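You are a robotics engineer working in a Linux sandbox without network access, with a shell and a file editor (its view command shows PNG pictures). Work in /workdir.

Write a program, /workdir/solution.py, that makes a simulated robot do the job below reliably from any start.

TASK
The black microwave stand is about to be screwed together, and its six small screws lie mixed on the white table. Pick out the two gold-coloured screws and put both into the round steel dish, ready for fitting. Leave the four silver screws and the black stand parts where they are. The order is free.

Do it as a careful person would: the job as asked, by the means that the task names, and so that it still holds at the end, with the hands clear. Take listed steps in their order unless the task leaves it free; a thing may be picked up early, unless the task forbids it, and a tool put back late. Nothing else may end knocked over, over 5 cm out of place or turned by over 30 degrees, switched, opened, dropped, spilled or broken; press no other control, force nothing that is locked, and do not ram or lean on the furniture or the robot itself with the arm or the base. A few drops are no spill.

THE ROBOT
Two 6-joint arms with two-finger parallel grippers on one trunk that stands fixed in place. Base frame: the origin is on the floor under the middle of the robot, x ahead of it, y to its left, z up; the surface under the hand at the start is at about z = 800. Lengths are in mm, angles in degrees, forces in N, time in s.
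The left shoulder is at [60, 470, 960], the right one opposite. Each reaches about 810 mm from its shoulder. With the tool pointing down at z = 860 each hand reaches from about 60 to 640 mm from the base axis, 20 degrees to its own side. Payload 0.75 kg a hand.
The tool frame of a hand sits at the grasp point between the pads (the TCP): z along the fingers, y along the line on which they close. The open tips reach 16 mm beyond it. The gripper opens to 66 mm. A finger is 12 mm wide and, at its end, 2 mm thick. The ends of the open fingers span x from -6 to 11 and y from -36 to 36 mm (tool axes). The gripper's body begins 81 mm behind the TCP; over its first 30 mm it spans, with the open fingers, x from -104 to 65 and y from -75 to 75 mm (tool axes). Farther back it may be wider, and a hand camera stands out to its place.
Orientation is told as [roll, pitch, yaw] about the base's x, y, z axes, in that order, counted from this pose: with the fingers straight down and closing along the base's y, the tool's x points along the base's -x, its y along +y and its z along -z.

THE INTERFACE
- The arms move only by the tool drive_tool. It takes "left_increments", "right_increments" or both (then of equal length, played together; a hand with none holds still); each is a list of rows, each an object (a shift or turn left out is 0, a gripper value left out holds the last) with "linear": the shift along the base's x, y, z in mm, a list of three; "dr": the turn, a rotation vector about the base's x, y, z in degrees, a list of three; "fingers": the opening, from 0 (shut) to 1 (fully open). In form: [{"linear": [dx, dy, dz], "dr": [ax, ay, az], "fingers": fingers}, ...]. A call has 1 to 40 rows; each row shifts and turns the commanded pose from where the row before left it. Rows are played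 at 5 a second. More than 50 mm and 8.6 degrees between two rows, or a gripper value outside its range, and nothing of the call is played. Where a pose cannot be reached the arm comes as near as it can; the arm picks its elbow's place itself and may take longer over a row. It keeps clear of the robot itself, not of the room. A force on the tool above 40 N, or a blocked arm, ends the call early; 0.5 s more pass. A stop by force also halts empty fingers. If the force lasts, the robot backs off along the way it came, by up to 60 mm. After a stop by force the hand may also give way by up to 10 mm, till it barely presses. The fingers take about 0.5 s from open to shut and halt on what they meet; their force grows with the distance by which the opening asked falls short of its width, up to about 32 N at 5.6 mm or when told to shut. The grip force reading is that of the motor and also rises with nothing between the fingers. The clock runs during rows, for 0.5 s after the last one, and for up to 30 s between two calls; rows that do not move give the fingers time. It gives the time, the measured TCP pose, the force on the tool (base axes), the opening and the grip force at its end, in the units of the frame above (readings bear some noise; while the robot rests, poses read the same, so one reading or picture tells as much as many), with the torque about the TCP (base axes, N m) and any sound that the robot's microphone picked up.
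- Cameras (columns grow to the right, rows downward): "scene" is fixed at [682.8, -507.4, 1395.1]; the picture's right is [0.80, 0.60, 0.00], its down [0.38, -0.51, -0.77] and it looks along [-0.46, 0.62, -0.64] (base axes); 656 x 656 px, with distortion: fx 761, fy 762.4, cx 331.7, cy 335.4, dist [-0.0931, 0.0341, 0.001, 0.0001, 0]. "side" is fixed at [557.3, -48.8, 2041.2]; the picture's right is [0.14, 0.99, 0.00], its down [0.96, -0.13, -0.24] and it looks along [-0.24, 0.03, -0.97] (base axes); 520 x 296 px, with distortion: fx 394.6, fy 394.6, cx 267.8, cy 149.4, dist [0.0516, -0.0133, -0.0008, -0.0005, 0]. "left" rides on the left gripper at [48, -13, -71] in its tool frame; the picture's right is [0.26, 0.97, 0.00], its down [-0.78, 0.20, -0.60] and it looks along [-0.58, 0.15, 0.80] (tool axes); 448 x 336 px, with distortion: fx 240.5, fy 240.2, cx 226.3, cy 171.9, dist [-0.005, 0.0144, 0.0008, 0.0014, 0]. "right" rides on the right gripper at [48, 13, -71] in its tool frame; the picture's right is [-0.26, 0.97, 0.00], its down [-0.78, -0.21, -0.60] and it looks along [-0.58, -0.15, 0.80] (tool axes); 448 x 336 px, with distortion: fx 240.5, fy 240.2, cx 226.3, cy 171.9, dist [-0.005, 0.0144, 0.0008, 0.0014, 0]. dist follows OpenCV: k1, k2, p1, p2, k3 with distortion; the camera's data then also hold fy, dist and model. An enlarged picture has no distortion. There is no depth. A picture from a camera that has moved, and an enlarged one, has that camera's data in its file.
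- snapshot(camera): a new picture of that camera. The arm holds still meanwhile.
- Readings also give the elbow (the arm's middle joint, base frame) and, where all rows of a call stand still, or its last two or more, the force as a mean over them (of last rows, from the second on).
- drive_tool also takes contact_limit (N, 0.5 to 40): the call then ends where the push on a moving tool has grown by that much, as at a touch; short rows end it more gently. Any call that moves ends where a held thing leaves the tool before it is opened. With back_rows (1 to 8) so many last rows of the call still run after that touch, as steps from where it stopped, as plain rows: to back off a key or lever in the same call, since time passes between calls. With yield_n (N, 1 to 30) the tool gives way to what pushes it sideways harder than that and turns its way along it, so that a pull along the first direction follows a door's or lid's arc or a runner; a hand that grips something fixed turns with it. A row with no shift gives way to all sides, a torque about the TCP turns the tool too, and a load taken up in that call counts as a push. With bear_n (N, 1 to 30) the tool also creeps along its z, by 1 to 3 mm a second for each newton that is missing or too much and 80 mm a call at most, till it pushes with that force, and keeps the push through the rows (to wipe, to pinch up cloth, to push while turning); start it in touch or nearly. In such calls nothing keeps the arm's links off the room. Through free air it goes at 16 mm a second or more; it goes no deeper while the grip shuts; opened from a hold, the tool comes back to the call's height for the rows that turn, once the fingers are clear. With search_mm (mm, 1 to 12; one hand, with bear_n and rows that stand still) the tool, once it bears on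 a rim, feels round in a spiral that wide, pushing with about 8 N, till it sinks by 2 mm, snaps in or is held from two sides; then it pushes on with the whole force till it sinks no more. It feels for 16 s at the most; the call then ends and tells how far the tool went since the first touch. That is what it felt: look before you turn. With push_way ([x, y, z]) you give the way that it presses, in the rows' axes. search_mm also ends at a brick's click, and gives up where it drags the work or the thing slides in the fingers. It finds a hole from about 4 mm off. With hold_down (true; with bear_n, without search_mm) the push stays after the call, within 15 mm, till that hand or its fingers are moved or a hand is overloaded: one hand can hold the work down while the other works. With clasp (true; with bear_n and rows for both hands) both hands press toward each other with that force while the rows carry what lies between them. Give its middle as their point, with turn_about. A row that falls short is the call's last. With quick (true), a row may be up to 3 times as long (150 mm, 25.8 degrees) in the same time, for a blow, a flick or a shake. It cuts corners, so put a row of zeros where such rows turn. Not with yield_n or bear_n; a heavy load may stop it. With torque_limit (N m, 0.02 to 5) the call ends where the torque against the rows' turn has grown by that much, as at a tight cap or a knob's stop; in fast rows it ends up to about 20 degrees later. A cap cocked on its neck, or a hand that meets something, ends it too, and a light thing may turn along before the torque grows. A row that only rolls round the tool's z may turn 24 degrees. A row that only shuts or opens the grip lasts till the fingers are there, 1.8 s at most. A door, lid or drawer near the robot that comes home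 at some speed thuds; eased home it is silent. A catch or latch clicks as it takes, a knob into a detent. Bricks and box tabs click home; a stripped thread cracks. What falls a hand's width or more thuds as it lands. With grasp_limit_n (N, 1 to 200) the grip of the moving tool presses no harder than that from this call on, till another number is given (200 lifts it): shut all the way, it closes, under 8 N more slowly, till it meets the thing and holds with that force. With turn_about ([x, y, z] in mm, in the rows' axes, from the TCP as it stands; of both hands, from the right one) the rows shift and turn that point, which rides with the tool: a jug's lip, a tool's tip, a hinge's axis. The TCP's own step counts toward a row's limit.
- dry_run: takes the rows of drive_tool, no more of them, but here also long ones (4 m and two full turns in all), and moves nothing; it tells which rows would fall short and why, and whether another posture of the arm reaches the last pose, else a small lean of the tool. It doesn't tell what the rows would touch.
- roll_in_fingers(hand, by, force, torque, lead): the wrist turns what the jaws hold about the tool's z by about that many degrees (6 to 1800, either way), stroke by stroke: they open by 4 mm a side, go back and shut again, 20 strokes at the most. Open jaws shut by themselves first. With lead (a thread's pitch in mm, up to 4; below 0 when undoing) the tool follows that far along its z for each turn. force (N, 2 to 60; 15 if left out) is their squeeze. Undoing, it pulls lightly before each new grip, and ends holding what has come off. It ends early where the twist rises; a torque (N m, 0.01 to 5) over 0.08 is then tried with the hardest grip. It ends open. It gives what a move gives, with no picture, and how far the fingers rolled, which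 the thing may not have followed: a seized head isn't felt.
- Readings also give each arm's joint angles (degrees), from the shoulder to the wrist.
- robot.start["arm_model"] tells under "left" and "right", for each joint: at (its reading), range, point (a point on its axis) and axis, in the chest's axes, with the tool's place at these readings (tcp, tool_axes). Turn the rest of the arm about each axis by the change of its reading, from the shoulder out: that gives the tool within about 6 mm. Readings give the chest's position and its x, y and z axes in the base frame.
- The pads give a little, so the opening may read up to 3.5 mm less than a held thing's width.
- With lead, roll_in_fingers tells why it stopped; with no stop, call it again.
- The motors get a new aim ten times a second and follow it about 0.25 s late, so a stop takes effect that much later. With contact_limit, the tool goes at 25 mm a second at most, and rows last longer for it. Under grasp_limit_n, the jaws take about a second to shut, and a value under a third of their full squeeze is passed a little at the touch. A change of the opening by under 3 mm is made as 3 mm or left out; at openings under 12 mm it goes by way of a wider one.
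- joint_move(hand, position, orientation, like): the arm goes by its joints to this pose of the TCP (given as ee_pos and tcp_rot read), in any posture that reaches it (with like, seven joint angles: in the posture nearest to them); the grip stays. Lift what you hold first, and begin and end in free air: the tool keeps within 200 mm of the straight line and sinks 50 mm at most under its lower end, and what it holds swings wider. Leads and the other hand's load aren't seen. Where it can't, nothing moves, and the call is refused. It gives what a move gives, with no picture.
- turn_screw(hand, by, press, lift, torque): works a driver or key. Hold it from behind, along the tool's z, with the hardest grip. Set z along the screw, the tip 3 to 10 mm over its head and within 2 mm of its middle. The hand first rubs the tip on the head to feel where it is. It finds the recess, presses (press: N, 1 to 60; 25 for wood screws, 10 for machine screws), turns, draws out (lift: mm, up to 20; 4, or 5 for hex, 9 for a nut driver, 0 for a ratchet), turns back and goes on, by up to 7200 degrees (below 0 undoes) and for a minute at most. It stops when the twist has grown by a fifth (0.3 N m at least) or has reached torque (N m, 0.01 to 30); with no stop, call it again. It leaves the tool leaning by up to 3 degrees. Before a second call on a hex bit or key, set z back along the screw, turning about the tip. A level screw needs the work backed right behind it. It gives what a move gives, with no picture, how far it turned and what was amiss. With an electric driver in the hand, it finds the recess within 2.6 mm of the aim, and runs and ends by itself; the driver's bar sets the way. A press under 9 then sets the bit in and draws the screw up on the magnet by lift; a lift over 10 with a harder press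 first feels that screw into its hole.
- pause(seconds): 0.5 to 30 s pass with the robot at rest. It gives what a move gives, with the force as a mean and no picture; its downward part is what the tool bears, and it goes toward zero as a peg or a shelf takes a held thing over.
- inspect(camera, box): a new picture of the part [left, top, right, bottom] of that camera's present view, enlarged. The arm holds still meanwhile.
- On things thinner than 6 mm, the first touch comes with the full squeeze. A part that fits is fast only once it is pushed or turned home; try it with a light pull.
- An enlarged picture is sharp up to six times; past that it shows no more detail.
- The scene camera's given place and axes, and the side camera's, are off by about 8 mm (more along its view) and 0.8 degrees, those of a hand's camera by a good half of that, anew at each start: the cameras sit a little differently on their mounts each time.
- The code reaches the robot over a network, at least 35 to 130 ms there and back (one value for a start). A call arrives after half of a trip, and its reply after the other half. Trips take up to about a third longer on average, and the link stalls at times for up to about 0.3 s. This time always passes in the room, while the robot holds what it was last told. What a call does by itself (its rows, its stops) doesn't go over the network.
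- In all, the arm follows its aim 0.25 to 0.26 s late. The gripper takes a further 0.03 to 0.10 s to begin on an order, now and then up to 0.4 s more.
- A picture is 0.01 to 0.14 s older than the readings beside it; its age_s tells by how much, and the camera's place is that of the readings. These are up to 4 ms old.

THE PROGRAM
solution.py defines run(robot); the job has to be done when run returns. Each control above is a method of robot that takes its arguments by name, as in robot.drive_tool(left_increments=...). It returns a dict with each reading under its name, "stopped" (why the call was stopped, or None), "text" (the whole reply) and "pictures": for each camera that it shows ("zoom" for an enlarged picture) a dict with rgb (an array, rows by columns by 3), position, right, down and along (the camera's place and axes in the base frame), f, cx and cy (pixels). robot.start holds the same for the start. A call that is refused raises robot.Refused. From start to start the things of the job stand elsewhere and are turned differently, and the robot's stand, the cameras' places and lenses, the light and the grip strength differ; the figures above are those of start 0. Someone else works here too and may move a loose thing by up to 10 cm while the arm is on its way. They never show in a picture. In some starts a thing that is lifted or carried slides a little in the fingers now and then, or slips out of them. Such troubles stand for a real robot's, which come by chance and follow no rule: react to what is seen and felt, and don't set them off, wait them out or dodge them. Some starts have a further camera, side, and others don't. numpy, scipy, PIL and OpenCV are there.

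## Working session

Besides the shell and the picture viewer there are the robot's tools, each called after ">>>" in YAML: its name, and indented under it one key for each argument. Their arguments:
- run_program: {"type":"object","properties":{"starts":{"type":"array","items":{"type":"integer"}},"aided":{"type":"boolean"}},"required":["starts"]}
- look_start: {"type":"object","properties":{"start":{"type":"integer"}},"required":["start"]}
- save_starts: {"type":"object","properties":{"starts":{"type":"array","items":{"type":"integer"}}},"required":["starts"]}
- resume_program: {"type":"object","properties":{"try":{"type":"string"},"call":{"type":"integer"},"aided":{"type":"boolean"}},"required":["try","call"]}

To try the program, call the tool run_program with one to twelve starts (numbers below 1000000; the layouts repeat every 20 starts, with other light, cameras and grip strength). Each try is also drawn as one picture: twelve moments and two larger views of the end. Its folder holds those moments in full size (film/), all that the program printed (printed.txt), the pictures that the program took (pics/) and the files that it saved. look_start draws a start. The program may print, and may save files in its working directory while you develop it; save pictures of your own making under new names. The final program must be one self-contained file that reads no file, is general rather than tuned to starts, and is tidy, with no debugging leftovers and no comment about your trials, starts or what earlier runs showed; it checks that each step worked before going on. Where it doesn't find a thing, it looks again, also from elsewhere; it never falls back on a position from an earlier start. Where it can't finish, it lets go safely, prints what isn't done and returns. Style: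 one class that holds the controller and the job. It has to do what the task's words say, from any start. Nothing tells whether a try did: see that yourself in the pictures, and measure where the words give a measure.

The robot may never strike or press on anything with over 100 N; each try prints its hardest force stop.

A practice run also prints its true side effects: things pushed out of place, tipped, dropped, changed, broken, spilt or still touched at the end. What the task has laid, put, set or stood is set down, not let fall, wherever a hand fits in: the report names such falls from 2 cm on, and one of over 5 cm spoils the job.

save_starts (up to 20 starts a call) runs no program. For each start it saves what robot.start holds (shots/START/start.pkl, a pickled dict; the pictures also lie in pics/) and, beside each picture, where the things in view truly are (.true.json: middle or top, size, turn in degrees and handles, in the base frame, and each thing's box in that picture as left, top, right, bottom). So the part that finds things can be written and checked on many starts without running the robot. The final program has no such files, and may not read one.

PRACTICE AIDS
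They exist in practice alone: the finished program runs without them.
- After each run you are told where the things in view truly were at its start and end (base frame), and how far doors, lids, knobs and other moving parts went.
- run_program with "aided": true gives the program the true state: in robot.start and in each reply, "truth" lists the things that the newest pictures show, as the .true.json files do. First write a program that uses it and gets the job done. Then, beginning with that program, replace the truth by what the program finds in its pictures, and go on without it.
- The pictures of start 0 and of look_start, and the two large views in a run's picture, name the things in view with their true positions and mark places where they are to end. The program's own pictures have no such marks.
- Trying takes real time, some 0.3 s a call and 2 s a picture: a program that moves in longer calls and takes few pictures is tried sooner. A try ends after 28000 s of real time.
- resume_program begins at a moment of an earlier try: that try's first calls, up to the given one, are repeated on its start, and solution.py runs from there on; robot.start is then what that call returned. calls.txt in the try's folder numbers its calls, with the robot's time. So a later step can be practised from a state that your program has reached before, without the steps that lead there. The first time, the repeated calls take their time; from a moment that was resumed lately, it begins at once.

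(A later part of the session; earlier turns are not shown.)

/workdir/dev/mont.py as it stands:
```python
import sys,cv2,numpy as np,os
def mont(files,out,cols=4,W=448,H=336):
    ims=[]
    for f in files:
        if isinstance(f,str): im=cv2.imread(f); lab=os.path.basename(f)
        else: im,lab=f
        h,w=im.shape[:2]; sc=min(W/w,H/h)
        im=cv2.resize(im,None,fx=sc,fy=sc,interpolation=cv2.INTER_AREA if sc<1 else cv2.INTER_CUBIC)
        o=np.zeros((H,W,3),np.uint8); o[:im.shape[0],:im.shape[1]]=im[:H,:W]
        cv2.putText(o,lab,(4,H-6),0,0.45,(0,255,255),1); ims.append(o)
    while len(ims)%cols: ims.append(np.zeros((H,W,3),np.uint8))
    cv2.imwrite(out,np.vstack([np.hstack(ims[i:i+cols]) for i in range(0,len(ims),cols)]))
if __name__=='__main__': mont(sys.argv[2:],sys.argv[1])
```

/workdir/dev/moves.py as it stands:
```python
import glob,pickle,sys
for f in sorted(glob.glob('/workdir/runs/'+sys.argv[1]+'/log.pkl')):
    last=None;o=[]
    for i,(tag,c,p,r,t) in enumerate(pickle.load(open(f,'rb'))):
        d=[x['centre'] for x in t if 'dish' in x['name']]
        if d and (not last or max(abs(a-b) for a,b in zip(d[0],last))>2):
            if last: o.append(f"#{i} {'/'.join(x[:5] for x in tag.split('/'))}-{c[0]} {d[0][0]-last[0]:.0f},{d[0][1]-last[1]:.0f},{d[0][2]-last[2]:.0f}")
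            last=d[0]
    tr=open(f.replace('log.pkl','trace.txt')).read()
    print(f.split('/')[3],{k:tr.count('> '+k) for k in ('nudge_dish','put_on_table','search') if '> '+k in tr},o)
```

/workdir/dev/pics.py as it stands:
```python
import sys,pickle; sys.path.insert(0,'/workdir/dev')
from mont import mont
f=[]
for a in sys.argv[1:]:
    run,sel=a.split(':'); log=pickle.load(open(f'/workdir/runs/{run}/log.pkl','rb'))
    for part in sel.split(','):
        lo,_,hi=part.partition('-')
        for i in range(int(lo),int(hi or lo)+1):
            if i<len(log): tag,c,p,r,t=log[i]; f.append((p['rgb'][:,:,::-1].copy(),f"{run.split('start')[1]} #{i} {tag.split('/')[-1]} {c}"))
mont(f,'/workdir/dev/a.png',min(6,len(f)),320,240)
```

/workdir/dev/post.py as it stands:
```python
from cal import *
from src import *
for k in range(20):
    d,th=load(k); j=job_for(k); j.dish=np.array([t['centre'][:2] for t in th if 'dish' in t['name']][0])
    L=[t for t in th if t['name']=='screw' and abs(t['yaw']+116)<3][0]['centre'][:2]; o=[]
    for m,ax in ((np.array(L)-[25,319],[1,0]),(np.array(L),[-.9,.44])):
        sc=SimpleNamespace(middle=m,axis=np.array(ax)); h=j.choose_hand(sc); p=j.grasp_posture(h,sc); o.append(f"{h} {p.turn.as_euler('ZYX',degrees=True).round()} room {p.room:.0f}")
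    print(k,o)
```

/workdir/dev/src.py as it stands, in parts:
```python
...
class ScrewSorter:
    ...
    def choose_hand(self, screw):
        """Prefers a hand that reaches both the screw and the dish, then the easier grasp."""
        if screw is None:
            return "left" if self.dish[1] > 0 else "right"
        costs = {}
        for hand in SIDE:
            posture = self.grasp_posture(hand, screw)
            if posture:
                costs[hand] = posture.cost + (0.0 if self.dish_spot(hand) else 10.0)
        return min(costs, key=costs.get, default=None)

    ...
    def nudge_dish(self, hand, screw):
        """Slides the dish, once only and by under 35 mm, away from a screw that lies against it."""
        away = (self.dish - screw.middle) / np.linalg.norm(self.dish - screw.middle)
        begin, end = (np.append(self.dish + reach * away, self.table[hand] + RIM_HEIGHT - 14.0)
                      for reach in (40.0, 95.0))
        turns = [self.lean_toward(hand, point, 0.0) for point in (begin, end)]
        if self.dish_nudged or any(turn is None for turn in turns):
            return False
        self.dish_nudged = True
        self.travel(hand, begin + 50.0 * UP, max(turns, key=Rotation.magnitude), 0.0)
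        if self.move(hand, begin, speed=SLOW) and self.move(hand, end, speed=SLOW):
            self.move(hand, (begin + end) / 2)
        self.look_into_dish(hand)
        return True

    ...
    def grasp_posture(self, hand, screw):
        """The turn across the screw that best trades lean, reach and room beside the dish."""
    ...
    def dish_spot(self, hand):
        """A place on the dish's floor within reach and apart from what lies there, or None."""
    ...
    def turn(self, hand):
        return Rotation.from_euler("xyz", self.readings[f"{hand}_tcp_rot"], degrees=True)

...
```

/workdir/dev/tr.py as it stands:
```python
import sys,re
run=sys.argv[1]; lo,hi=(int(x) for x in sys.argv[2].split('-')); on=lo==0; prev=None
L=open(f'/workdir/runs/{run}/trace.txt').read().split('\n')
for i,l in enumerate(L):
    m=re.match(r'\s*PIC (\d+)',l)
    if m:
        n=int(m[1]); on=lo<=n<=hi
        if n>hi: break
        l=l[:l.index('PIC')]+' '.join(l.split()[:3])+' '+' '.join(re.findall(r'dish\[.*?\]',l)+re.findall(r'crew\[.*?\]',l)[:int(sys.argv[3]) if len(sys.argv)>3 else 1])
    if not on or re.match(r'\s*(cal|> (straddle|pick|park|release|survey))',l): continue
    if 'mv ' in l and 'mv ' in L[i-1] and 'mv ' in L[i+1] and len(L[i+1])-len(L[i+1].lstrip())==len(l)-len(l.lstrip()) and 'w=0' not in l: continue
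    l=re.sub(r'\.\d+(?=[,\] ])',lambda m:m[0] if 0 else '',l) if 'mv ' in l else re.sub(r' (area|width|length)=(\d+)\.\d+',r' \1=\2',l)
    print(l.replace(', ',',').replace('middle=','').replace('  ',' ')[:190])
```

>>> run_program:
  starts: [36,26,37,33,22,34,25,24]
  aided: true

```text
start 36: the program ran to its end; ended at 134 s after 122 calls; force stops 0; side effects: dish was pushed out of place; picture: runs/010_start36/film.png
truly, at the start (base frame, mm): screw middle [440.0, -100.0, 805.0], turned 90.0 degrees; steel parts dish middle [418.0, 64.0, 821.0], turned 174.0 degrees; screw middle [465.0, 219.0, 805.0], turned -116.0 degrees; screw middle [370.0, -160.0, 805.0], turned 90.0 degrees; screw middle [500.0, -180.0, 805.0], turned 90.0 degrees; screw middle [360.0, 180.0, 805.0], turned 90.0 degrees; screw middle [380.0, 280.0, 805.0], turned 90.0 degrees
truly, at the end (base frame, mm): screw middle [421.0, 104.0, 819.0], turned 35.0 degrees; steel parts dish middle [444.0, 132.0, 821.0], turned -176.0 degrees; screw middle [427.0, 148.0, 819.0], turned -70.0 degrees; screw middle [380.0, 280.0, 805.0], turned 90.0 degrees; screw middle [360.0, 180.0, 805.0], turned 90.0 degrees; screw middle [370.0, -160.0, 805.0], turned 90.0 degrees; screw middle [500.0, -180.0, 805.0], turned 90.0 degrees; spoilt card middle [670.0, -400.0, 801.0], its own corners [[694.0, -470.0, 800.0], [720.0, -346.0, 800.0], [646.0, -330.0, 800.0], [620.0, -454.0, 801.0]], 100% lying open
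[('_move_dish', 'left', (30, 85))]
in dish 2 misses 1 pics 37 stops []

start 26: the program ran to its end; ended at 105 s after 96 calls; force stops 0; side effects: none; picture: runs/010_start26/film.png
truly, at the start (base frame, mm): screw middle [440.0, -199.0, 805.0], turned 90.0 degrees; steel parts dish middle [424.0, -76.0, 821.0], turned -155.0 degrees; screw middle [465.0, 119.0, 805.0], turned -116.0 degrees; screw middle [360.0, 81.0, 805.0], turned 90.0 degrees; screw middle [380.0, 181.0, 805.0], turned 90.0 degrees; screw middle [370.0, -259.0, 805.0], turned 90.0 degrees; screw middle [500.0, -279.0, 805.0], turned 90.0 degrees
truly, at the end (base frame, mm): screw middle [442.0, -121.0, 819.0], turned 89.0 degrees; steel parts dish middle [452.0, -107.0, 821.0], turned -155.0 degrees; screw middle [455.0, -85.0, 819.0], turned -90.0 degrees; screw middle [370.0, -259.0, 805.0], turned 90.0 degrees; screw middle [380.0, 181.0, 805.0], turned 90.0 degrees; screw middle [500.0, -279.0, 805.0], turned 90.0 degrees; screw middle [360.0, 81.0, 805.0], turned 90.0 degrees; steel tray middle [544.0, 515.0, 811.0], turned 90.0 degrees
[('_move_dish', 'right', (35, -50))]
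in dish 2 misses 0 pics 26 stops []

start 37: the program ran to its end; ended at 451 s after 468 calls; force stops 0; side effects: dish was pushed out of place; picture: runs/010_start37/film.png
truly, at the start (base frame, mm): screw middle [440.0, -200.0, 805.0], turned 90.0 degrees; steel parts dish middle [422.0, -62.0, 821.0], turned -35.0 degrees; screw middle [465.0, 119.0, 805.0], turned -116.0 degrees; screw middle [360.0, 80.0, 805.0], turned 90.0 degrees; screw middle [370.0, -260.0, 805.0], turned 90.0 degrees; screw middle [380.0, 180.0, 805.0], turned 90.0 degrees; screw middle [500.0, -280.0, 805.0], turned 90.0 degrees
truly, at the end (base frame, mm): screw middle [439.0, -167.0, 819.0], turned -105.0 degrees; steel parts dish middle [451.0, -155.0, 821.0], turned -32.0 degrees; screw middle [401.0, 6.0, 805.0], turned 95.0 degrees; screw middle [370.0, -260.0, 805.0], turned 90.0 degrees; screw middle [380.0, 180.0, 805.0], turned 90.0 degrees; screw middle [500.0, -280.0, 805.0], turned 90.0 degrees; screw middle [360.0, 80.0, 805.0], turned 90.0 degrees; steel tray middle [544.0, 515.0, 811.0], turned 90.0 degrees
[('_move_screw', 'right', (440, -270), 0), ('_move_dish', 'right', (35, -105))]
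Not done: 1 of 2 gold screws were seen in the dish; no further gold screw could be found and brought there.
in dish 1 misses 0 pics 146 stops []

start 33: the program ran to its end; ended at 126 s after 124 calls; force stops 0; side effects: none; picture: runs/010_start33/film.png
truly, at the start (base frame, mm): screw middle [440.0, -150.0, 805.0], turned 90.0 degrees; steel parts dish middle [378.0, 15.0, 821.0], turned 17.0 degrees; screw middle [465.0, 169.0, 805.0], turned -116.0 degrees; screw middle [370.0, -210.0, 805.0], turned 90.0 degrees; screw middle [360.0, 130.0, 805.0], turned 90.0 degrees; screw middle [380.0, 230.0, 805.0], turned 90.0 degrees; screw middle [500.0, -230.0, 805.0], turned 90.0 degrees
truly, at the end (base frame, mm): screw middle [360.0, 35.0, 819.0], turned 89.0 degrees; steel parts dish middle [374.0, 15.0, 821.0], turned 13.0 degrees; screw middle [389.0, 18.0, 819.0], turned -88.0 degrees; screw middle [380.0, 230.0, 805.0], turned 90.0 degrees; screw middle [370.0, -210.0, 805.0], turned 90.0 degrees; screw middle [360.0, 130.0, 805.0], turned 90.0 degrees; screw middle [500.0, -230.0, 805.0], turned 90.0 degrees; steel tray middle [544.0, 565.0, 811.0], turned 90.0 degrees; spoilt card middle [670.0, -450.0, 801.0], its own corners [[694.0, -520.0, 800.0], [720.0, -396.0, 800.0], [646.0, -380.0, 800.0], [620.0, -504.0, 801.0]], 100% lying open
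[('_relay', 'right')]
in dish 2 misses 0 pics 40 stops []

start 22: the program ran to its end; ended at 124 s after 126 calls; force stops 0; side effects: none; picture: runs/010_start22/film.png
truly, at the start (base frame, mm): screw middle [440.0, -150.0, 805.0], turned 90.0 degrees; steel parts dish middle [372.0, -11.0, 821.0], turned 79.0 degrees; screw middle [465.0, 169.0, 805.0], turned -116.0 degrees; screw middle [380.0, 230.0, 805.0], turned 90.0 degrees; screw middle [360.0, 130.0, 805.0], turned 90.0 degrees; screw middle [370.0, -210.0, 805.0], turned 90.0 degrees; screw middle [500.0, -230.0, 805.0], turned 90.0 degrees; leg frame middle [740.0, 74.0, 809.0], turned 90.0 degrees
truly, at the end (base frame, mm): screw middle [373.0, -26.0, 819.0], turned 95.0 degrees; steel parts dish middle [372.0, -14.0, 821.0], turned 82.0 degrees; screw middle [354.0, -1.0, 819.0], turned -96.0 degrees; screw middle [380.0, 230.0, 805.0], turned 90.0 degrees; screw middle [370.0, -210.0, 805.0], turned 90.0 degrees; screw middle [360.0, 130.0, 805.0], turned 90.0 degrees; screw middle [500.0, -230.0, 805.0], turned 90.0 degrees; steel tray middle [544.0, 565.0, 811.0], turned 90.0 degrees; spoilt card middle [670.0, -450.0, 801.0], its own corners [[694.0, -520.0, 800.0], [720.0, -396.0, 800.0], [646.0, -380.0, 800.0], [620.0, -504.0, 801.0]], 100% lying open
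[('_relay', 'left')]
in dish 2 misses 0 pics 39 stops []

start 34: the program ran to its end; ended at 116 s after 97 calls; force stops 0; side effects: none; picture: runs/010_start34/film.png
truly, at the start (base frame, mm): screw middle [440.0, -150.0, 805.0], turned 90.0 degrees; steel parts dish middle [361.0, 6.0, 821.0], turned -103.0 degrees; screw middle [465.0, 169.0, 805.0], turned -116.0 degrees; screw middle [380.0, 230.0, 805.0], turned 90.0 degrees; screw middle [360.0, 130.0, 805.0], turned 90.0 degrees; screw middle [370.0, -210.0, 805.0], turned 90.0 degrees; screw middle [500.0, -230.0, 805.0], turned 90.0 degrees; leg frame middle [740.0, 74.0, 809.0], turned 90.0 degrees
truly, at the end (base frame, mm): screw middle [353.0, -12.0, 819.0], turned 95.0 degrees; steel parts dish middle [361.0, 6.0, 821.0], turned -103.0 degrees; screw middle [465.0, 169.0, 805.0], turned -116.0 degrees; screw middle [380.0, 230.0, 805.0], turned 90.0 degrees; screw middle [370.0, -210.0, 805.0], turned 90.0 degrees; screw middle [360.0, 130.0, 805.0], turned 90.0 degrees; screw middle [500.0, -230.0, 805.0], turned 90.0 degrees; steel tray middle [544.0, 565.0, 811.0], turned 90.0 degrees; spoilt card middle [670.0, -450.0, 801.0], its own corners [[694.0, -520.0, 800.0], [720.0, -396.0, 800.0], [646.0, -380.0, 800.0], [620.0, -504.0, 801.0]], 100% lying open
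[('_one_only',)]
Not done: 1 of 2 gold screws were seen in the dish; no further gold screw could be found and brought there.
in dish 1 misses 0 pics 39 stops []

start 25: the program ran to its end; ended at 83 s after 78 calls; force stops 0; side effects: none; picture: runs/010_start25/film.png
truly, at the start (base frame, mm): screw middle [440.0, -150.0, 805.0], turned 90.0 degrees; steel parts dish middle [398.0, -21.0, 821.0], turned -157.0 degrees; screw middle [465.0, 169.0, 805.0], turned -116.0 degrees; screw middle [370.0, -210.0, 805.0], turned 90.0 degrees; screw middle [360.0, 130.0, 805.0], turned 90.0 degrees; screw middle [500.0, -230.0, 805.0], turned 90.0 degrees; screw middle [380.0, 230.0, 805.0], turned 90.0 degrees
truly, at the end (base frame, mm): screw middle [387.0, -38.0, 819.0], turned 93.0 degrees; steel parts dish middle [398.0, -21.0, 821.0], turned -158.0 degrees; screw middle [400.0, -3.0, 819.0], turned -101.0 degrees; screw middle [380.0, 230.0, 805.0], turned 90.0 degrees; screw middle [370.0, -210.0, 805.0], turned 90.0 degrees; screw middle [360.0, 130.0, 805.0], turned 90.0 degrees; screw middle [500.0, -230.0, 805.0], turned 90.0 degrees; steel tray middle [544.0, 565.0, 811.0], turned 90.0 degrees; spoilt card middle [670.0, -450.0, 801.0], its own corners [[694.0, -520.0, 800.0], [720.0, -396.0, 800.0], [646.0, -380.0, 800.0], [620.0, -504.0, 801.0]], 100% lying open
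[('_tilt', -33)]
in dish 2 misses 0 pics 25 stops []

start 24: the program ran to its end; ended at 142 s after 139 calls; force stops 0; side effects: none; picture: runs/010_start24/film.png
truly, at the start (base frame, mm): screw middle [440.0, -150.0, 805.0], turned 90.0 degrees; steel parts dish middle [403.0, -44.0, 821.0], turned -7.0 degrees; screw middle [465.0, 169.0, 805.0], turned -116.0 degrees; screw middle [370.0, -210.0, 805.0], turned 90.0 degrees; screw middle [500.0, -230.0, 805.0], turned 90.0 degrees; screw middle [360.0, 130.0, 805.0], turned 90.0 degrees; screw middle [380.0, 230.0, 805.0], turned 90.0 degrees
truly, at the end (base frame, mm): screw middle [385.0, -62.0, 819.0], turned 90.0 degrees; steel parts dish middle [403.0, -42.0, 821.0], turned -6.0 degrees; screw middle [405.0, -19.0, 819.0], turned -122.0 degrees; screw middle [380.0, 230.0, 805.0], turned 90.0 degrees; screw middle [370.0, -210.0, 805.0], turned 90.0 degrees; screw middle [360.0, 130.0, 805.0], turned 90.0 degrees; screw middle [500.0, -230.0, 805.0], turned 90.0 degrees; steel tray middle [544.0, 565.0, 811.0], turned 90.0 degrees; spoilt card middle [670.0, -450.0, 801.0], its own corners [[694.0, -520.0, 800.0], [720.0, -396.0, 800.0], [646.0, -380.0, 800.0], [620.0, -504.0, 801.0]], 100% lying open
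[('_drop', 'pick', 0.5)]
in dish 2 misses 2 pics 42 stops []
```

```bash
cd /workdir && python3 dev/moves.py '010*'
```

```text
010_start22 {'put_on_table': 1} ['#23 -s 0,-3,0']
010_start24 {} []
010_start25 {} []
010_start26 {} ['#1 look_-r 27,-32,0']
010_start33 {'put_on_table': 1} ['#10 -s -4,-1,0']
010_start34 {'search': 2} []
010_start36 {'nudge_dish': 2} ['#1 look_-r 34,80,0', '#16 pick/strad/nudge/look_-l -8,-12,0']
010_start37 {'put_on_table': 9} ['#6 look_-r 29,-92,0']
```

```bash
cd /workdir && python3 dev/tr.py 010_start37 30-42 | grep -E "find_dish|< survey|> look|> put|> deliver" | cut -c1-120; python3 - <<'E'
s=open('dev/src.py').read()
a='''            posture = self.grasp_posture(hand, screw)
            if posture:
                costs[hand] = posture.cost + (0.0 if self.dish_spot(hand) else 10.0)
'''
b='''            posture, spot = self.grasp_posture(hand, screw), self.dish_spot(hand)
            if posture:
                lean_at_dish = np.degrees(spot.turn.magnitude()) if spot else 60.0
                costs[hand] = posture.cost + (lean_at_dish / 20.0) ** 2
'''
assert a in s; s=s.replace(a,b)
s=s.replace('"""Prefers a hand that reaches both the screw and the dish, then the easier grasp."""','"""The hand that reaches both the screw and the dish more easily, or None."""')
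s=s.replace("(40.0, 95.0)","(40.0, 101.0)").replace("once only and by under 35 mm","once only and by about 3 cm")
open('dev/src.py','w').write(s)
E
cat > dev/plan.py <<'E'
_PLAN={16:[(_move_dish,'left',(30,85))],17:[(_move_screw,'right',(440,-270),0),(_move_dish,'right',(35,-105))],
0:[(_move_screw,'right',(400,-255),20)],7:[(_move_screw,'left',(520,60),-85),(_no_side,)],10:[(_move_screw,'right',(345,-85),60)],11:[(_move_screw,'right',(565,-45),5),(_wrong_dish,(-40,-80))]}
E
cat dev/src.py dev/wrap.py dev/stage.py dev/plan.py > solution.py; python3 -c "import solution"; cd dev; python3 post.py | cut -c1-70 | head -20
```

```text
 find_dish scene {[451.0,-148.5] score=0.78}
 find_dish side {[449.5,-145.5] score=0.44}
 find_dish left None
 find_dish right {[446.5,-153.0] score=0.58}
< survey {[397.5,15.6] axis=[-0.97,0.25] length=39 width=11 area=266 strength=0.17}
> look_into_dish [left]
 find_dish left {[455.5,-165.0] score=0.50}
  find_dish left None
> deliver [left]
 > put_on_table [left,[400.00,0.00]]
0 ['right [0. 0. 0.] room 18', 'left [-26.   0.   0.] room 65']
1 ['right [0. 0. 0.] room 22', 'left [-26.  -3.   0.] room 54']
2 ['right [0. 0. 0.] room 26', 'left [-26.   0.   0.] room 56']
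3 ['right [0. 0. 0.] room 9', 'left [-26.   0.   0.] room 53']
4 ['right [-0.  3.  9.] room 7', 'left [-26.   0.   0.] room 70']
5 ['right [0. 0. 0.] room 16', 'left [-26.   0.   0.] room 53']
6 ['right [0. 0. 0.] room 13', 'left [-26.   0.   0.] room 53']
7 ['right [0. 0. 0.] room 27', 'left [-26.   0.   0.] room 57']
8 ['right [0. 0. 0.] room 10', 'left [-26.   0.   0.] room 66']
9 ['right [0. 0. 3.] room 8', 'left [-26.   0.   0.] room 57']
10 ['right [0. 0. 0.] room 23', 'left [-26.   0.   0.] room 53']
11 ['right [ 0. -6.  0.] room 18', 'left [-26.   0.   0.] room 57']
12 ['right [0. 0. 0.] room 18', 'left [-26.   0.   0.] room 53']
13 ['right [0. 0. 0.] room 42', 'left [-26.   0.   0.] room 53']
14 ['right [0. 0. 0.] room 38', 'left [-26.   0.   0.] room 53']
15 ['right [0. 0. 0.] room 31', 'left [-26.   0.   0.] room 56']
16 ['right [0. 0. 0.] room 41', 'left [-26.   0.   0.] room 38']
17 ['right [0. 0. 0.] room 22', 'left [-26.   0.   0.] room 53']
18 ['right [0. 0. 0.] room 27', 'left [-26.   0.   0.] room 53']
19 ['right [0. 0. 0.] room 38', 'left [-26.  -6.   0.] room 49']
```

>>> run_program:
  starts: [36,37,20,27,30,31]
  aided: true

```text
start 36: the program ran to its end; ended at 239 s after 211 calls; force stops 0; side effects: none; picture: runs/011_start36/film.png
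truly, at the start (base frame, mm): screw middle [440.0, -100.0, 805.0], turned 90.0 degrees; steel parts dish middle [418.0, 64.0, 821.0], turned 174.0 degrees; screw middle [465.0, 219.0, 805.0], turned -116.0 degrees; screw middle [370.0, -160.0, 805.0], turned 90.0 degrees; screw middle [500.0, -180.0, 805.0], turned 90.0 degrees; screw middle [360.0, 180.0, 805.0], turned 90.0 degrees; screw middle [380.0, 280.0, 805.0], turned 90.0 degrees
truly, at the end (base frame, mm): screw middle [426.0, 98.0, 819.0], turned -57.0 degrees; steel parts dish middle [428.0, 93.0, 821.0], turned -177.0 degrees; screw middle [451.0, 149.0, 805.0], turned 43.0 degrees; screw middle [380.0, 280.0, 805.0], turned 90.0 degrees; screw middle [360.0, 180.0, 805.0], turned 90.0 degrees; screw middle [370.0, -160.0, 805.0], turned 90.0 degrees; screw middle [500.0, -180.0, 805.0], turned 90.0 degrees; spoilt card middle [670.0, -400.0, 801.0], its own corners [[694.0, -470.0, 800.0], [720.0, -346.0, 800.0], [646.0, -330.0, 800.0], [620.0, -454.0, 801.0]], 100% lying open
[('_move_dish', 'left', (30, 85))]
Not done: 1 of 2 gold screws were seen in the dish; no further gold screw could be found and brought there.
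in dish 1 misses 4 pics 78 stops []

start 37: the program ran to its end; ended at 178 s after 168 calls; force stops 0; side effects: dish was pushed out of place; picture: runs/011_start37/film.png
truly, at the start (base frame, mm): screw middle [440.0, -200.0, 805.0], turned 90.0 degrees; steel parts dish middle [422.0, -62.0, 821.0], turned -35.0 degrees; screw middle [465.0, 119.0, 805.0], turned -116.0 degrees; screw middle [360.0, 80.0, 805.0], turned 90.0 degrees; screw middle [370.0, -260.0, 805.0], turned 90.0 degrees; screw middle [380.0, 180.0, 805.0], turned 90.0 degrees; screw middle [500.0, -280.0, 805.0], turned 90.0 degrees
truly, at the end (base frame, mm): screw middle [451.0, -174.0, 819.0], turned 61.0 degrees; steel parts dish middle [459.0, -161.0, 821.0], turned -39.0 degrees; screw middle [455.0, -147.0, 819.0], turned -86.0 degrees; screw middle [370.0, -260.0, 805.0], turned 90.0 degrees; screw middle [380.0, 180.0, 805.0], turned 90.0 degrees; screw middle [500.0, -280.0, 805.0], turned 90.0 degrees; screw middle [360.0, 80.0, 805.0], turned 90.0 degrees; steel tray middle [544.0, 515.0, 811.0], turned 90.0 degrees
[('_move_screw', 'right', (440, -270), 0), ('_move_dish', 'right', (35, -105))]
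in dish 2 misses 0 pics 46 stops []

start 20: the program ran to its end; ended at 112 s after 109 calls; force stops 0; side effects: none; picture: runs/011_start20/film.png
truly, at the start (base frame, mm): screw middle [440.0, -199.0, 805.0], turned 90.0 degrees; steel parts dish middle [374.0, -73.0, 821.0], turned -65.0 degrees; screw middle [465.0, 119.0, 805.0], turned -116.0 degrees; screw middle [360.0, 81.0, 805.0], turned 90.0 degrees; screw middle [370.0, -259.0, 805.0], turned 90.0 degrees; screw middle [380.0, 181.0, 805.0], turned 90.0 degrees; screw middle [500.0, -279.0, 805.0], turned 90.0 degrees
truly, at the end (base frame, mm): screw middle [380.0, -93.0, 819.0], turned 88.0 degrees; steel parts dish middle [374.0, -72.0, 821.0], turned -65.0 degrees; screw middle [363.0, -54.0, 819.0], turned -83.0 degrees; screw middle [362.0, -271.0, 805.0], turned -117.0 degrees; screw middle [380.0, 181.0, 805.0], turned 90.0 degrees; screw middle [500.0, -279.0, 805.0], turned 90.0 degrees; screw middle [360.0, 81.0, 805.0], turned 90.0 degrees; steel tray middle [544.0, 515.0, 811.0], turned 90.0 degrees
[('_move_screw', 'right', (400, -255), 20)]
in dish 2 misses 0 pics 29 stops []

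start 27: the program ran to its end; ended at 126 s after 111 calls; force stops 0; side effects: none; picture: runs/011_start27/film.png
truly, at the start (base frame, mm): screw middle [440.0, -199.0, 805.0], turned 90.0 degrees; steel parts dish middle [369.0, -59.0, 821.0], turned -76.0 degrees; screw middle [465.0, 119.0, 805.0], turned -116.0 degrees; screw middle [360.0, 81.0, 805.0], turned 90.0 degrees; screw middle [380.0, 181.0, 805.0], turned 90.0 degrees; screw middle [370.0, -259.0, 805.0], turned 90.0 degrees; screw middle [500.0, -279.0, 805.0], turned 90.0 degrees
truly, at the end (base frame, mm): screw middle [359.0, -70.0, 819.0], turned 106.0 degrees; steel parts dish middle [369.0, -56.0, 821.0], turned -76.0 degrees; screw middle [369.0, -34.0, 819.0], turned -73.0 degrees; screw middle [370.0, -259.0, 805.0], turned 90.0 degrees; screw middle [380.0, 181.0, 805.0], turned 90.0 degrees; screw middle [500.0, -279.0, 805.0], turned 90.0 degrees; screw middle [360.0, 81.0, 805.0], turned 90.0 degrees; steel tray middle [544.0, 515.0, 811.0], turned 90.0 degrees
[('_move_screw', 'left', (520, 60), -85), ('_no_side',)]
in dish 2 misses 0 pics 27 stops []

start 30: the program ran to its end; ended at 147 s after 133 calls; force stops 0; side effects: none; picture: runs/011_start30/film.png
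truly, at the start (base frame, mm): screw middle [440.0, -100.0, 805.0], turned 90.0 degrees; steel parts dish middle [410.0, 40.0, 821.0], turned 115.0 degrees; screw middle [465.0, 219.0, 805.0], turned -116.0 degrees; screw middle [360.0, 180.0, 805.0], turned 90.0 degrees; screw middle [380.0, 280.0, 805.0], turned 90.0 degrees; screw middle [370.0, -160.0, 805.0], turned 90.0 degrees; screw middle [500.0, -180.0, 805.0], turned 90.0 degrees; leg frame middle [740.0, 124.0, 809.0], turned 90.0 degrees
truly, at the end (base frame, mm): screw middle [399.0, 20.0, 819.0], turned 93.0 degrees; steel parts dish middle [410.0, 40.0, 821.0], turned 115.0 degrees; screw middle [403.0, 70.0, 819.0], turned -74.0 degrees; screw middle [380.0, 280.0, 805.0], turned 90.0 degrees; screw middle [360.0, 180.0, 805.0], turned 90.0 degrees; screw middle [370.0, -160.0, 805.0], turned 90.0 degrees; screw middle [500.0, -180.0, 805.0], turned 90.0 degrees; spoilt card middle [670.0, -400.0, 801.0], its own corners [[694.0, -470.0, 800.0], [720.0, -346.0, 800.0], [646.0, -330.0, 800.0], [620.0, -454.0, 801.0]], 100% lying open
[('_move_screw', 'right', (345, -85), 60)]
in dish 2 misses 1 pics 37 stops []

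start 31: the program ran to its end; ended at 555 s after 530 calls; force stops 0; side effects: none; picture: runs/011_start31/film.png
truly, at the start (base frame, mm): screw middle [490.0, -100.0, 805.0], turned 90.0 degrees; steel parts dish middle [429.0, 33.0, 821.0], turned -158.0 degrees; screw middle [515.0, 219.0, 805.0], turned -116.0 degrees; screw middle [420.0, -160.0, 805.0], turned 90.0 degrees; screw middle [410.0, 180.0, 805.0], turned 90.0 degrees; screw middle [550.0, -180.0, 805.0], turned 90.0 degrees; screw middle [430.0, 280.0, 805.0], turned 90.0 degrees
truly, at the end (base frame, mm): screw middle [561.0, -42.0, 805.0], turned 93.0 degrees; steel parts dish middle [429.0, 33.0, 821.0], turned -158.0 degrees; screw middle [408.0, 51.0, 819.0], turned -102.0 degrees; screw middle [430.0, 280.0, 805.0], turned 90.0 degrees; screw middle [410.0, 180.0, 805.0], turned 90.0 degrees; screw middle [420.0, -160.0, 805.0], turned 90.0 degrees; screw middle [550.0, -180.0, 805.0], turned 90.0 degrees
[('_move_screw', 'right', (565, -45), 5), ('_wrong_dish', (-40, -80))]
Not done: 1 of 2 gold screws were seen in the dish; no further gold screw could be found and brought there.
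in dish 1 misses 9 pics 176 stops []
```

```bash
cd /workdir && python3 dev/moves.py '011*'
```

```text
011_start20 {} []
011_start27 {} ['#23 deliv/look_-l 0,3,0']
011_start30 {} []
011_start31 {} []
011_start36 {'nudge_dish': 5, 'search': 2} ['#1 look_-r 35,80,0', '#9 deliv/look_-r 0,-3,0', '#16 pick/strad/nudge/look_-l -14,-9,0', '#29 pick/strad-l -1,-4,0', '#30 -s 0,-7,0', '#38 pick/strad-l -4,-9,0', '#39 -s -1,-5,0', '#47 pick/strad-l -3,-5,0', '#48 -s -2,-9,0']
011_start37 {'put_on_table': 1} ['#6 look_-r 37,-99,0']
```

```bash
cd /workdir && python3 dev/tr.py 011_start31 22-31 0 | grep -vE "find_dish.*None" | cut -c1-130 | head -42; echo; python3 dev/tr.py 011_start36 15-29 0 | grep -vE "find_dish.*None|scene|side" | cut -c1-170 | head -60; python3 dev/pics.py 011_start36:15-19,25-29,50,53 011_start31:24-29
```

```text
PIC 22 left dish[429,33,821]
PIC 23 right dish[429,33,821]
 find_dish scene {[425.5,34.5] score=0.66}
 find_dish side {[425.5,28.5] score=0.53}
 find_dish left {[424.0,34.5] score=0.39}
 find_gold scene [{[390.5,51.1] axis=[-1.0,0.06] length=45 width=12 area=382 strength=0.22},{[561.8,-51.2] axis=[1.0,0.03] length=
 find_gold side [{[561.0,-52.8] axis=[1.0,0.03] length=28 width=9 area=144 strength=0.14},{[407.9,47.0] axis=[-0.99,0.13] length=3
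 find_gold left [{[408.9,32.9] axis=[-1.0,-0.08] length=35 width=15 area=278 strength=0.21}]
 find_gold right []
< survey {[561.8,-51.2] axis=[1.0,0.03] length=36 width=12 area=252 strength=0.21}
> look_into_dish [right]
 mv r t=99 aim[[408,11,929],R[11,-8,-1]] lag[-2,-0,-1] z=927 F[-16,-23,-6] w=66 g=0 
 PIC 24 right dish[429,33,821]
 find_dish right {[434.5,33.0] score=0.60}
 find_gold right [{[411.1,51.1] axis=[-1.0,0.1] length=36 width=12 area=264 strength=0.23},{[560.0,-45.0] axis=[1.0,-0.01] length=
< look_into_dish [[-23.4,18.1]]
  mv r t=101 aim[[517,-64,905],R[6,-21,2]] lag[-2,3,3] z=908 F[-6,-5,2] w=24 g=0 
  PIC 25 right dish[429,33,821]
  find_gold right [{[569.2,-47.3] axis=[1.0,0.06] length=44 width=12 area=315 strength=0.21}]
  mv r t=104 aim[[539,-55,858],R[6,-24,4]] lag[-4,-1,1] z=859 F[-13,-12,2] w=24 g=0 
  PIC 26 right dish[429,33,821]
  find_gold right [{[569.2,-45.6] axis=[1.0,0.07] length=47 width=12 area=356 strength=0.21}]
  mv r t=106 aim[[560,-47,820],R[6,-24,4]] lag[-4,-2,-0] z=819 F[-22,-20,2] w=24 g=0 
  PIC 27 right dish[429,33,821]
  find_gold right [{[570.5,-45.0] axis=[1.0,0.06] length=54 width=13 area=435 strength=0.23}]
  > feel_table [right,[571.0,-42.3,800.0],24.00]
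   mv r t=107 aim[[569,-42,804],R[6,-24,4]] lag[-5,-1,1] z=805 F[-25,-23,4] w=24 g=0 
   mv r t=109 aim[[569,-42,798],R[6,-24,4]] lag[-4,-0,7] z=805 F[-21,-19,9] w=24 g=0 
  < feel_table True
  PIC 28 right dish[429,33,821]
  find_gold right [{[577.4,-44.7] axis=[1.0,0.04] length=73 width=13 area=474 strength=0.23}]
  mv r t=110 aim[[569,-42,823],R[6,-24,4]] lag[-3,-1,-8] z=815 F[-20,-18,-0] w=24 g=0 
  mv r t=115 aim[[520,-60,907],R[6,-24,4]] lag[-0,-3,-24] z=883 F[22,21,-0] w=24 g=0 
  PIC 29 right dish[429,33,821]
  find_gold right [{[567.0,-46.7] axis=[1.0,0.07] length=45 width=12 area=327 strength=0.20}]
  mv r t=117 aim[[542,-52,860],R[6,-24,4]] lag[-3,-2,0] z=860 F[-20,-17,0] w=24 g=0 
  PIC 30 right dish[429,33,821]
  find_gold right [{[566.8,-46.2] axis=[1.0,0.06] length=46 width=12 area=337 strength=0.21}]
  mv r t=120 aim[[557,-46,822],R[6,-24,4]] lag[-6,-1,-1] z=821 F[-20,-19,1] w=24 g=0 
  PIC 31 right dish[429,33,821]
  find_gold right [{[568.6,-45.1] axis=[1.0,0.06] length=55 width=13 area=434 strength=0.23}]
  > feel_table [right,[569.6,-44.1,802.6],24.00]

  PIC 15 left dish[453,141,821]
  find_dish left {[443.5,160.5] score=0.31}
  find_gold left [{[423.2,88.5] axis=[0.45,-0.89] length=50 width=15 area=437 strength=0.22},{[460.3,218.2] axis=[-0.9,0.44] length=33 width=13 area=241 strength=0.22},{[
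  > nudge_dish [left,{[460.3,218.2] axis=[-0.9,0.44] length=33 width=13 area=241 strength=0.22}]
   mv l t=71 aim[[432,122,878],R[0,0,0]] lag[-3,3,1] z=879 F[-13,13,-2] w=0 g=22 
   mv l t=72 aim[[432,122,828],R[0,0,0]] lag[-2,3,5] z=833 F[3,-1,5] w=0 g=23 
   mv l t=74 aim[[415,63,828],R[0,0,0]] lag[1,8,2] z=830 F[-13,18,0] w=0 g=22 
   mv l t=75 aim[[423,92,828],R[0,0,0]] lag[-8,3,-16] z=811 F[16,-17,-4] w=0 g=22 
   > look_into_dish [left]
    mv l t=76 aim[[423,92,829],R[0,0,0]] lag[-7,4,-17] z=812 F[14,-15,-4] w=0 g=22 
    mv l t=78 aim[[423,92,878],R[0,0,0]] lag[-6,6,-22] z=856 F[-0,-0,-8] w=0 g=23 
    mv l t=79 aim[[443,160,929],R[0,0,0]] lag[-2,2,-14] z=914 F[12,-10,-1] w=65 g=0 
    PIC 16 left dish[439,132,821]
    find_dish left {[440.5,132.0] score=0.45}
    find_gold left [{[442.9,117.8] axis=[1.0,-0.06] length=35 width=10 area=201 strength=0.25},{[464.0,211.7] axis=[-0.88,0.48] length=23 width=11 area=136 strength=0.22}
   < look_into_dish [[2.4,-14.2]]
  < nudge_dish True
  mv l t=82 aim[[494,253,905],R[-24,6,-26]] lag[-1,1,2] z=907 F[-20,4,-2] w=23 g=0 
  PIC 17 left dish[439,132,821]
  find_dish left {[443.5,148.5] score=0.47}
  find_gold left [{[435.6,114.3] axis=[1.0,-0.07] length=36 width=29 area=426 strength=0.20},{[465.7,218.4] axis=[-0.9,0.44] length=33 width=11 area=189 strength=0.23}]
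  > nudge_dish [left,{[465.7,218.4] axis=[-0.9,0.44] length=33 width=11 area=189 strength=0.23}]
  < nudge_dish False
  mv l t=84 aim[[480,239,858],R[-24,0,-26]] lag[-5,6,-13] z=844 F[18,-4,-4] w=23 g=0 
  PIC 18 left dish[439,132,821]
  find_gold left [{[431.7,109.0] axis=[0.96,-0.26] length=39 width=20 area=437 strength=0.25},{[434.6,131.0] axis=[-1.0,0.02] length=35 width=23 area=525 strength=0.09},{
  mv l t=86 aim[[477,223,820],R[-24,6,-26]] lag[-3,5,2] z=822 F[-17,7,1] w=23 g=0 
  PIC 19 left dish[439,132,821]
  find_gold left [{[431.9,108.3] axis=[0.98,-0.21] length=39 width=42 area=524 strength=0.24},{[463.2,222.5] axis=[-0.89,0.45] length=34 width=12 area=236 strength=0.26}]
  > feel_table [left,[470.5,215.7,800.0],24.00]
   mv l t=87 aim[[471,217,804],R[-24,6,-26]] lag[-0,4,5] z=809 F[3,-0,5] w=23 g=0 
   mv l t=90 aim[[471,217,795],R[-24,6,-26]] lag[-1,4,8] z=803 F[2,1,10] w=23 g=0 
  < feel_table True
  PIC 20 left dish[439,132,821]
  find_gold left [{[431.9,97.8] axis=[0.94,-0.33] length=43 width=28 area=545 strength=0.31},{[434.6,125.1] axis=[-1.0,-0.01] length=37 width=25 area=573 strength=0.11},{
 < straddle True
 mv l t=91 aim[[471,217,794],R[-24,6,-26]] lag[-1,4,6] z=801 F[3,1,9] w=12 g=0 
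 mv l t=92 aim[[471,217,792],R[-24,6,-26]] lag[-3,3,5] z=797 F[-2,2,6] w=0 g=23 
  mv l t=93 aim[[471,217,798],R[-24,6,-26]] lag[-3,3,-0] z=797 F[-11,3,1] w=0 g=23 
  mv l t=97 aim[[487,236,875],R[-24,6,-26]] lag[-8,1,-19] z=856 F[-0,-1,-8] w=20 g=0 
< pick False
 mv l t=100 aim[[350,270,1015],R[0,0,0]] lag[0,-0,-3] z=1011 F[13,-8,2] w=65 g=0 
PIC 23 left dish[439,132,821]
PIC 24 right dish[439,132,821]
 find_dish left {[442.0,139.5] score=0.50}
 find_gold left [{[446.1,115.5] axis=[0.99,-0.15] length=41 width=13 area=308 strength=0.20},{[452.0,205.3] axis=[0.97,0.24] length=10 width=4 area=39 strength=0.12},{[47
 find_gold right []
< survey {[470.2,209.1] axis=[-1.0,-0.04] length=38 width=8 area=215 strength=0.19}
> look_into_dish [left]
 mv l t=103 aim[[448,142,926],R[0,0,0]] lag[-4,4,1] z=928 F[-15,14,-3] w=65 g=0 
 PIC 25 left dish[439,132,821]
 find_dish left {[440.5,136.5] score=0.57}
 find_gold left [{[440.8,120.4] axis=[1.0,-0.06] length=37 width=10 area=228 strength=0.26}]
< look_into_dish [[0.3,-16.1]]
  mv l t=105 aim[[506,252,902],R[-21,18,2]] lag[-2,2,0] z=902 F[-19,3,-1] w=18 g=0 
  PIC 26 left dish[439,132,821]
  find_dish left {[437.5,139.5] score=0.47}
  find_gold left [{[449.8,123.3] axis=[-0.13,0.99] length=24 width=13 area=169 strength=0.11},{[459.1,203.6] axis=[-0.99,-0.14] length=35 width=14 area=250 strength=0.23}
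  > nudge_dish [left,{[459.1,203.6] axis=[-0.99,-0.14] length=35 width=14 area=250 strength=0.23}]
  < nudge_dish False
```

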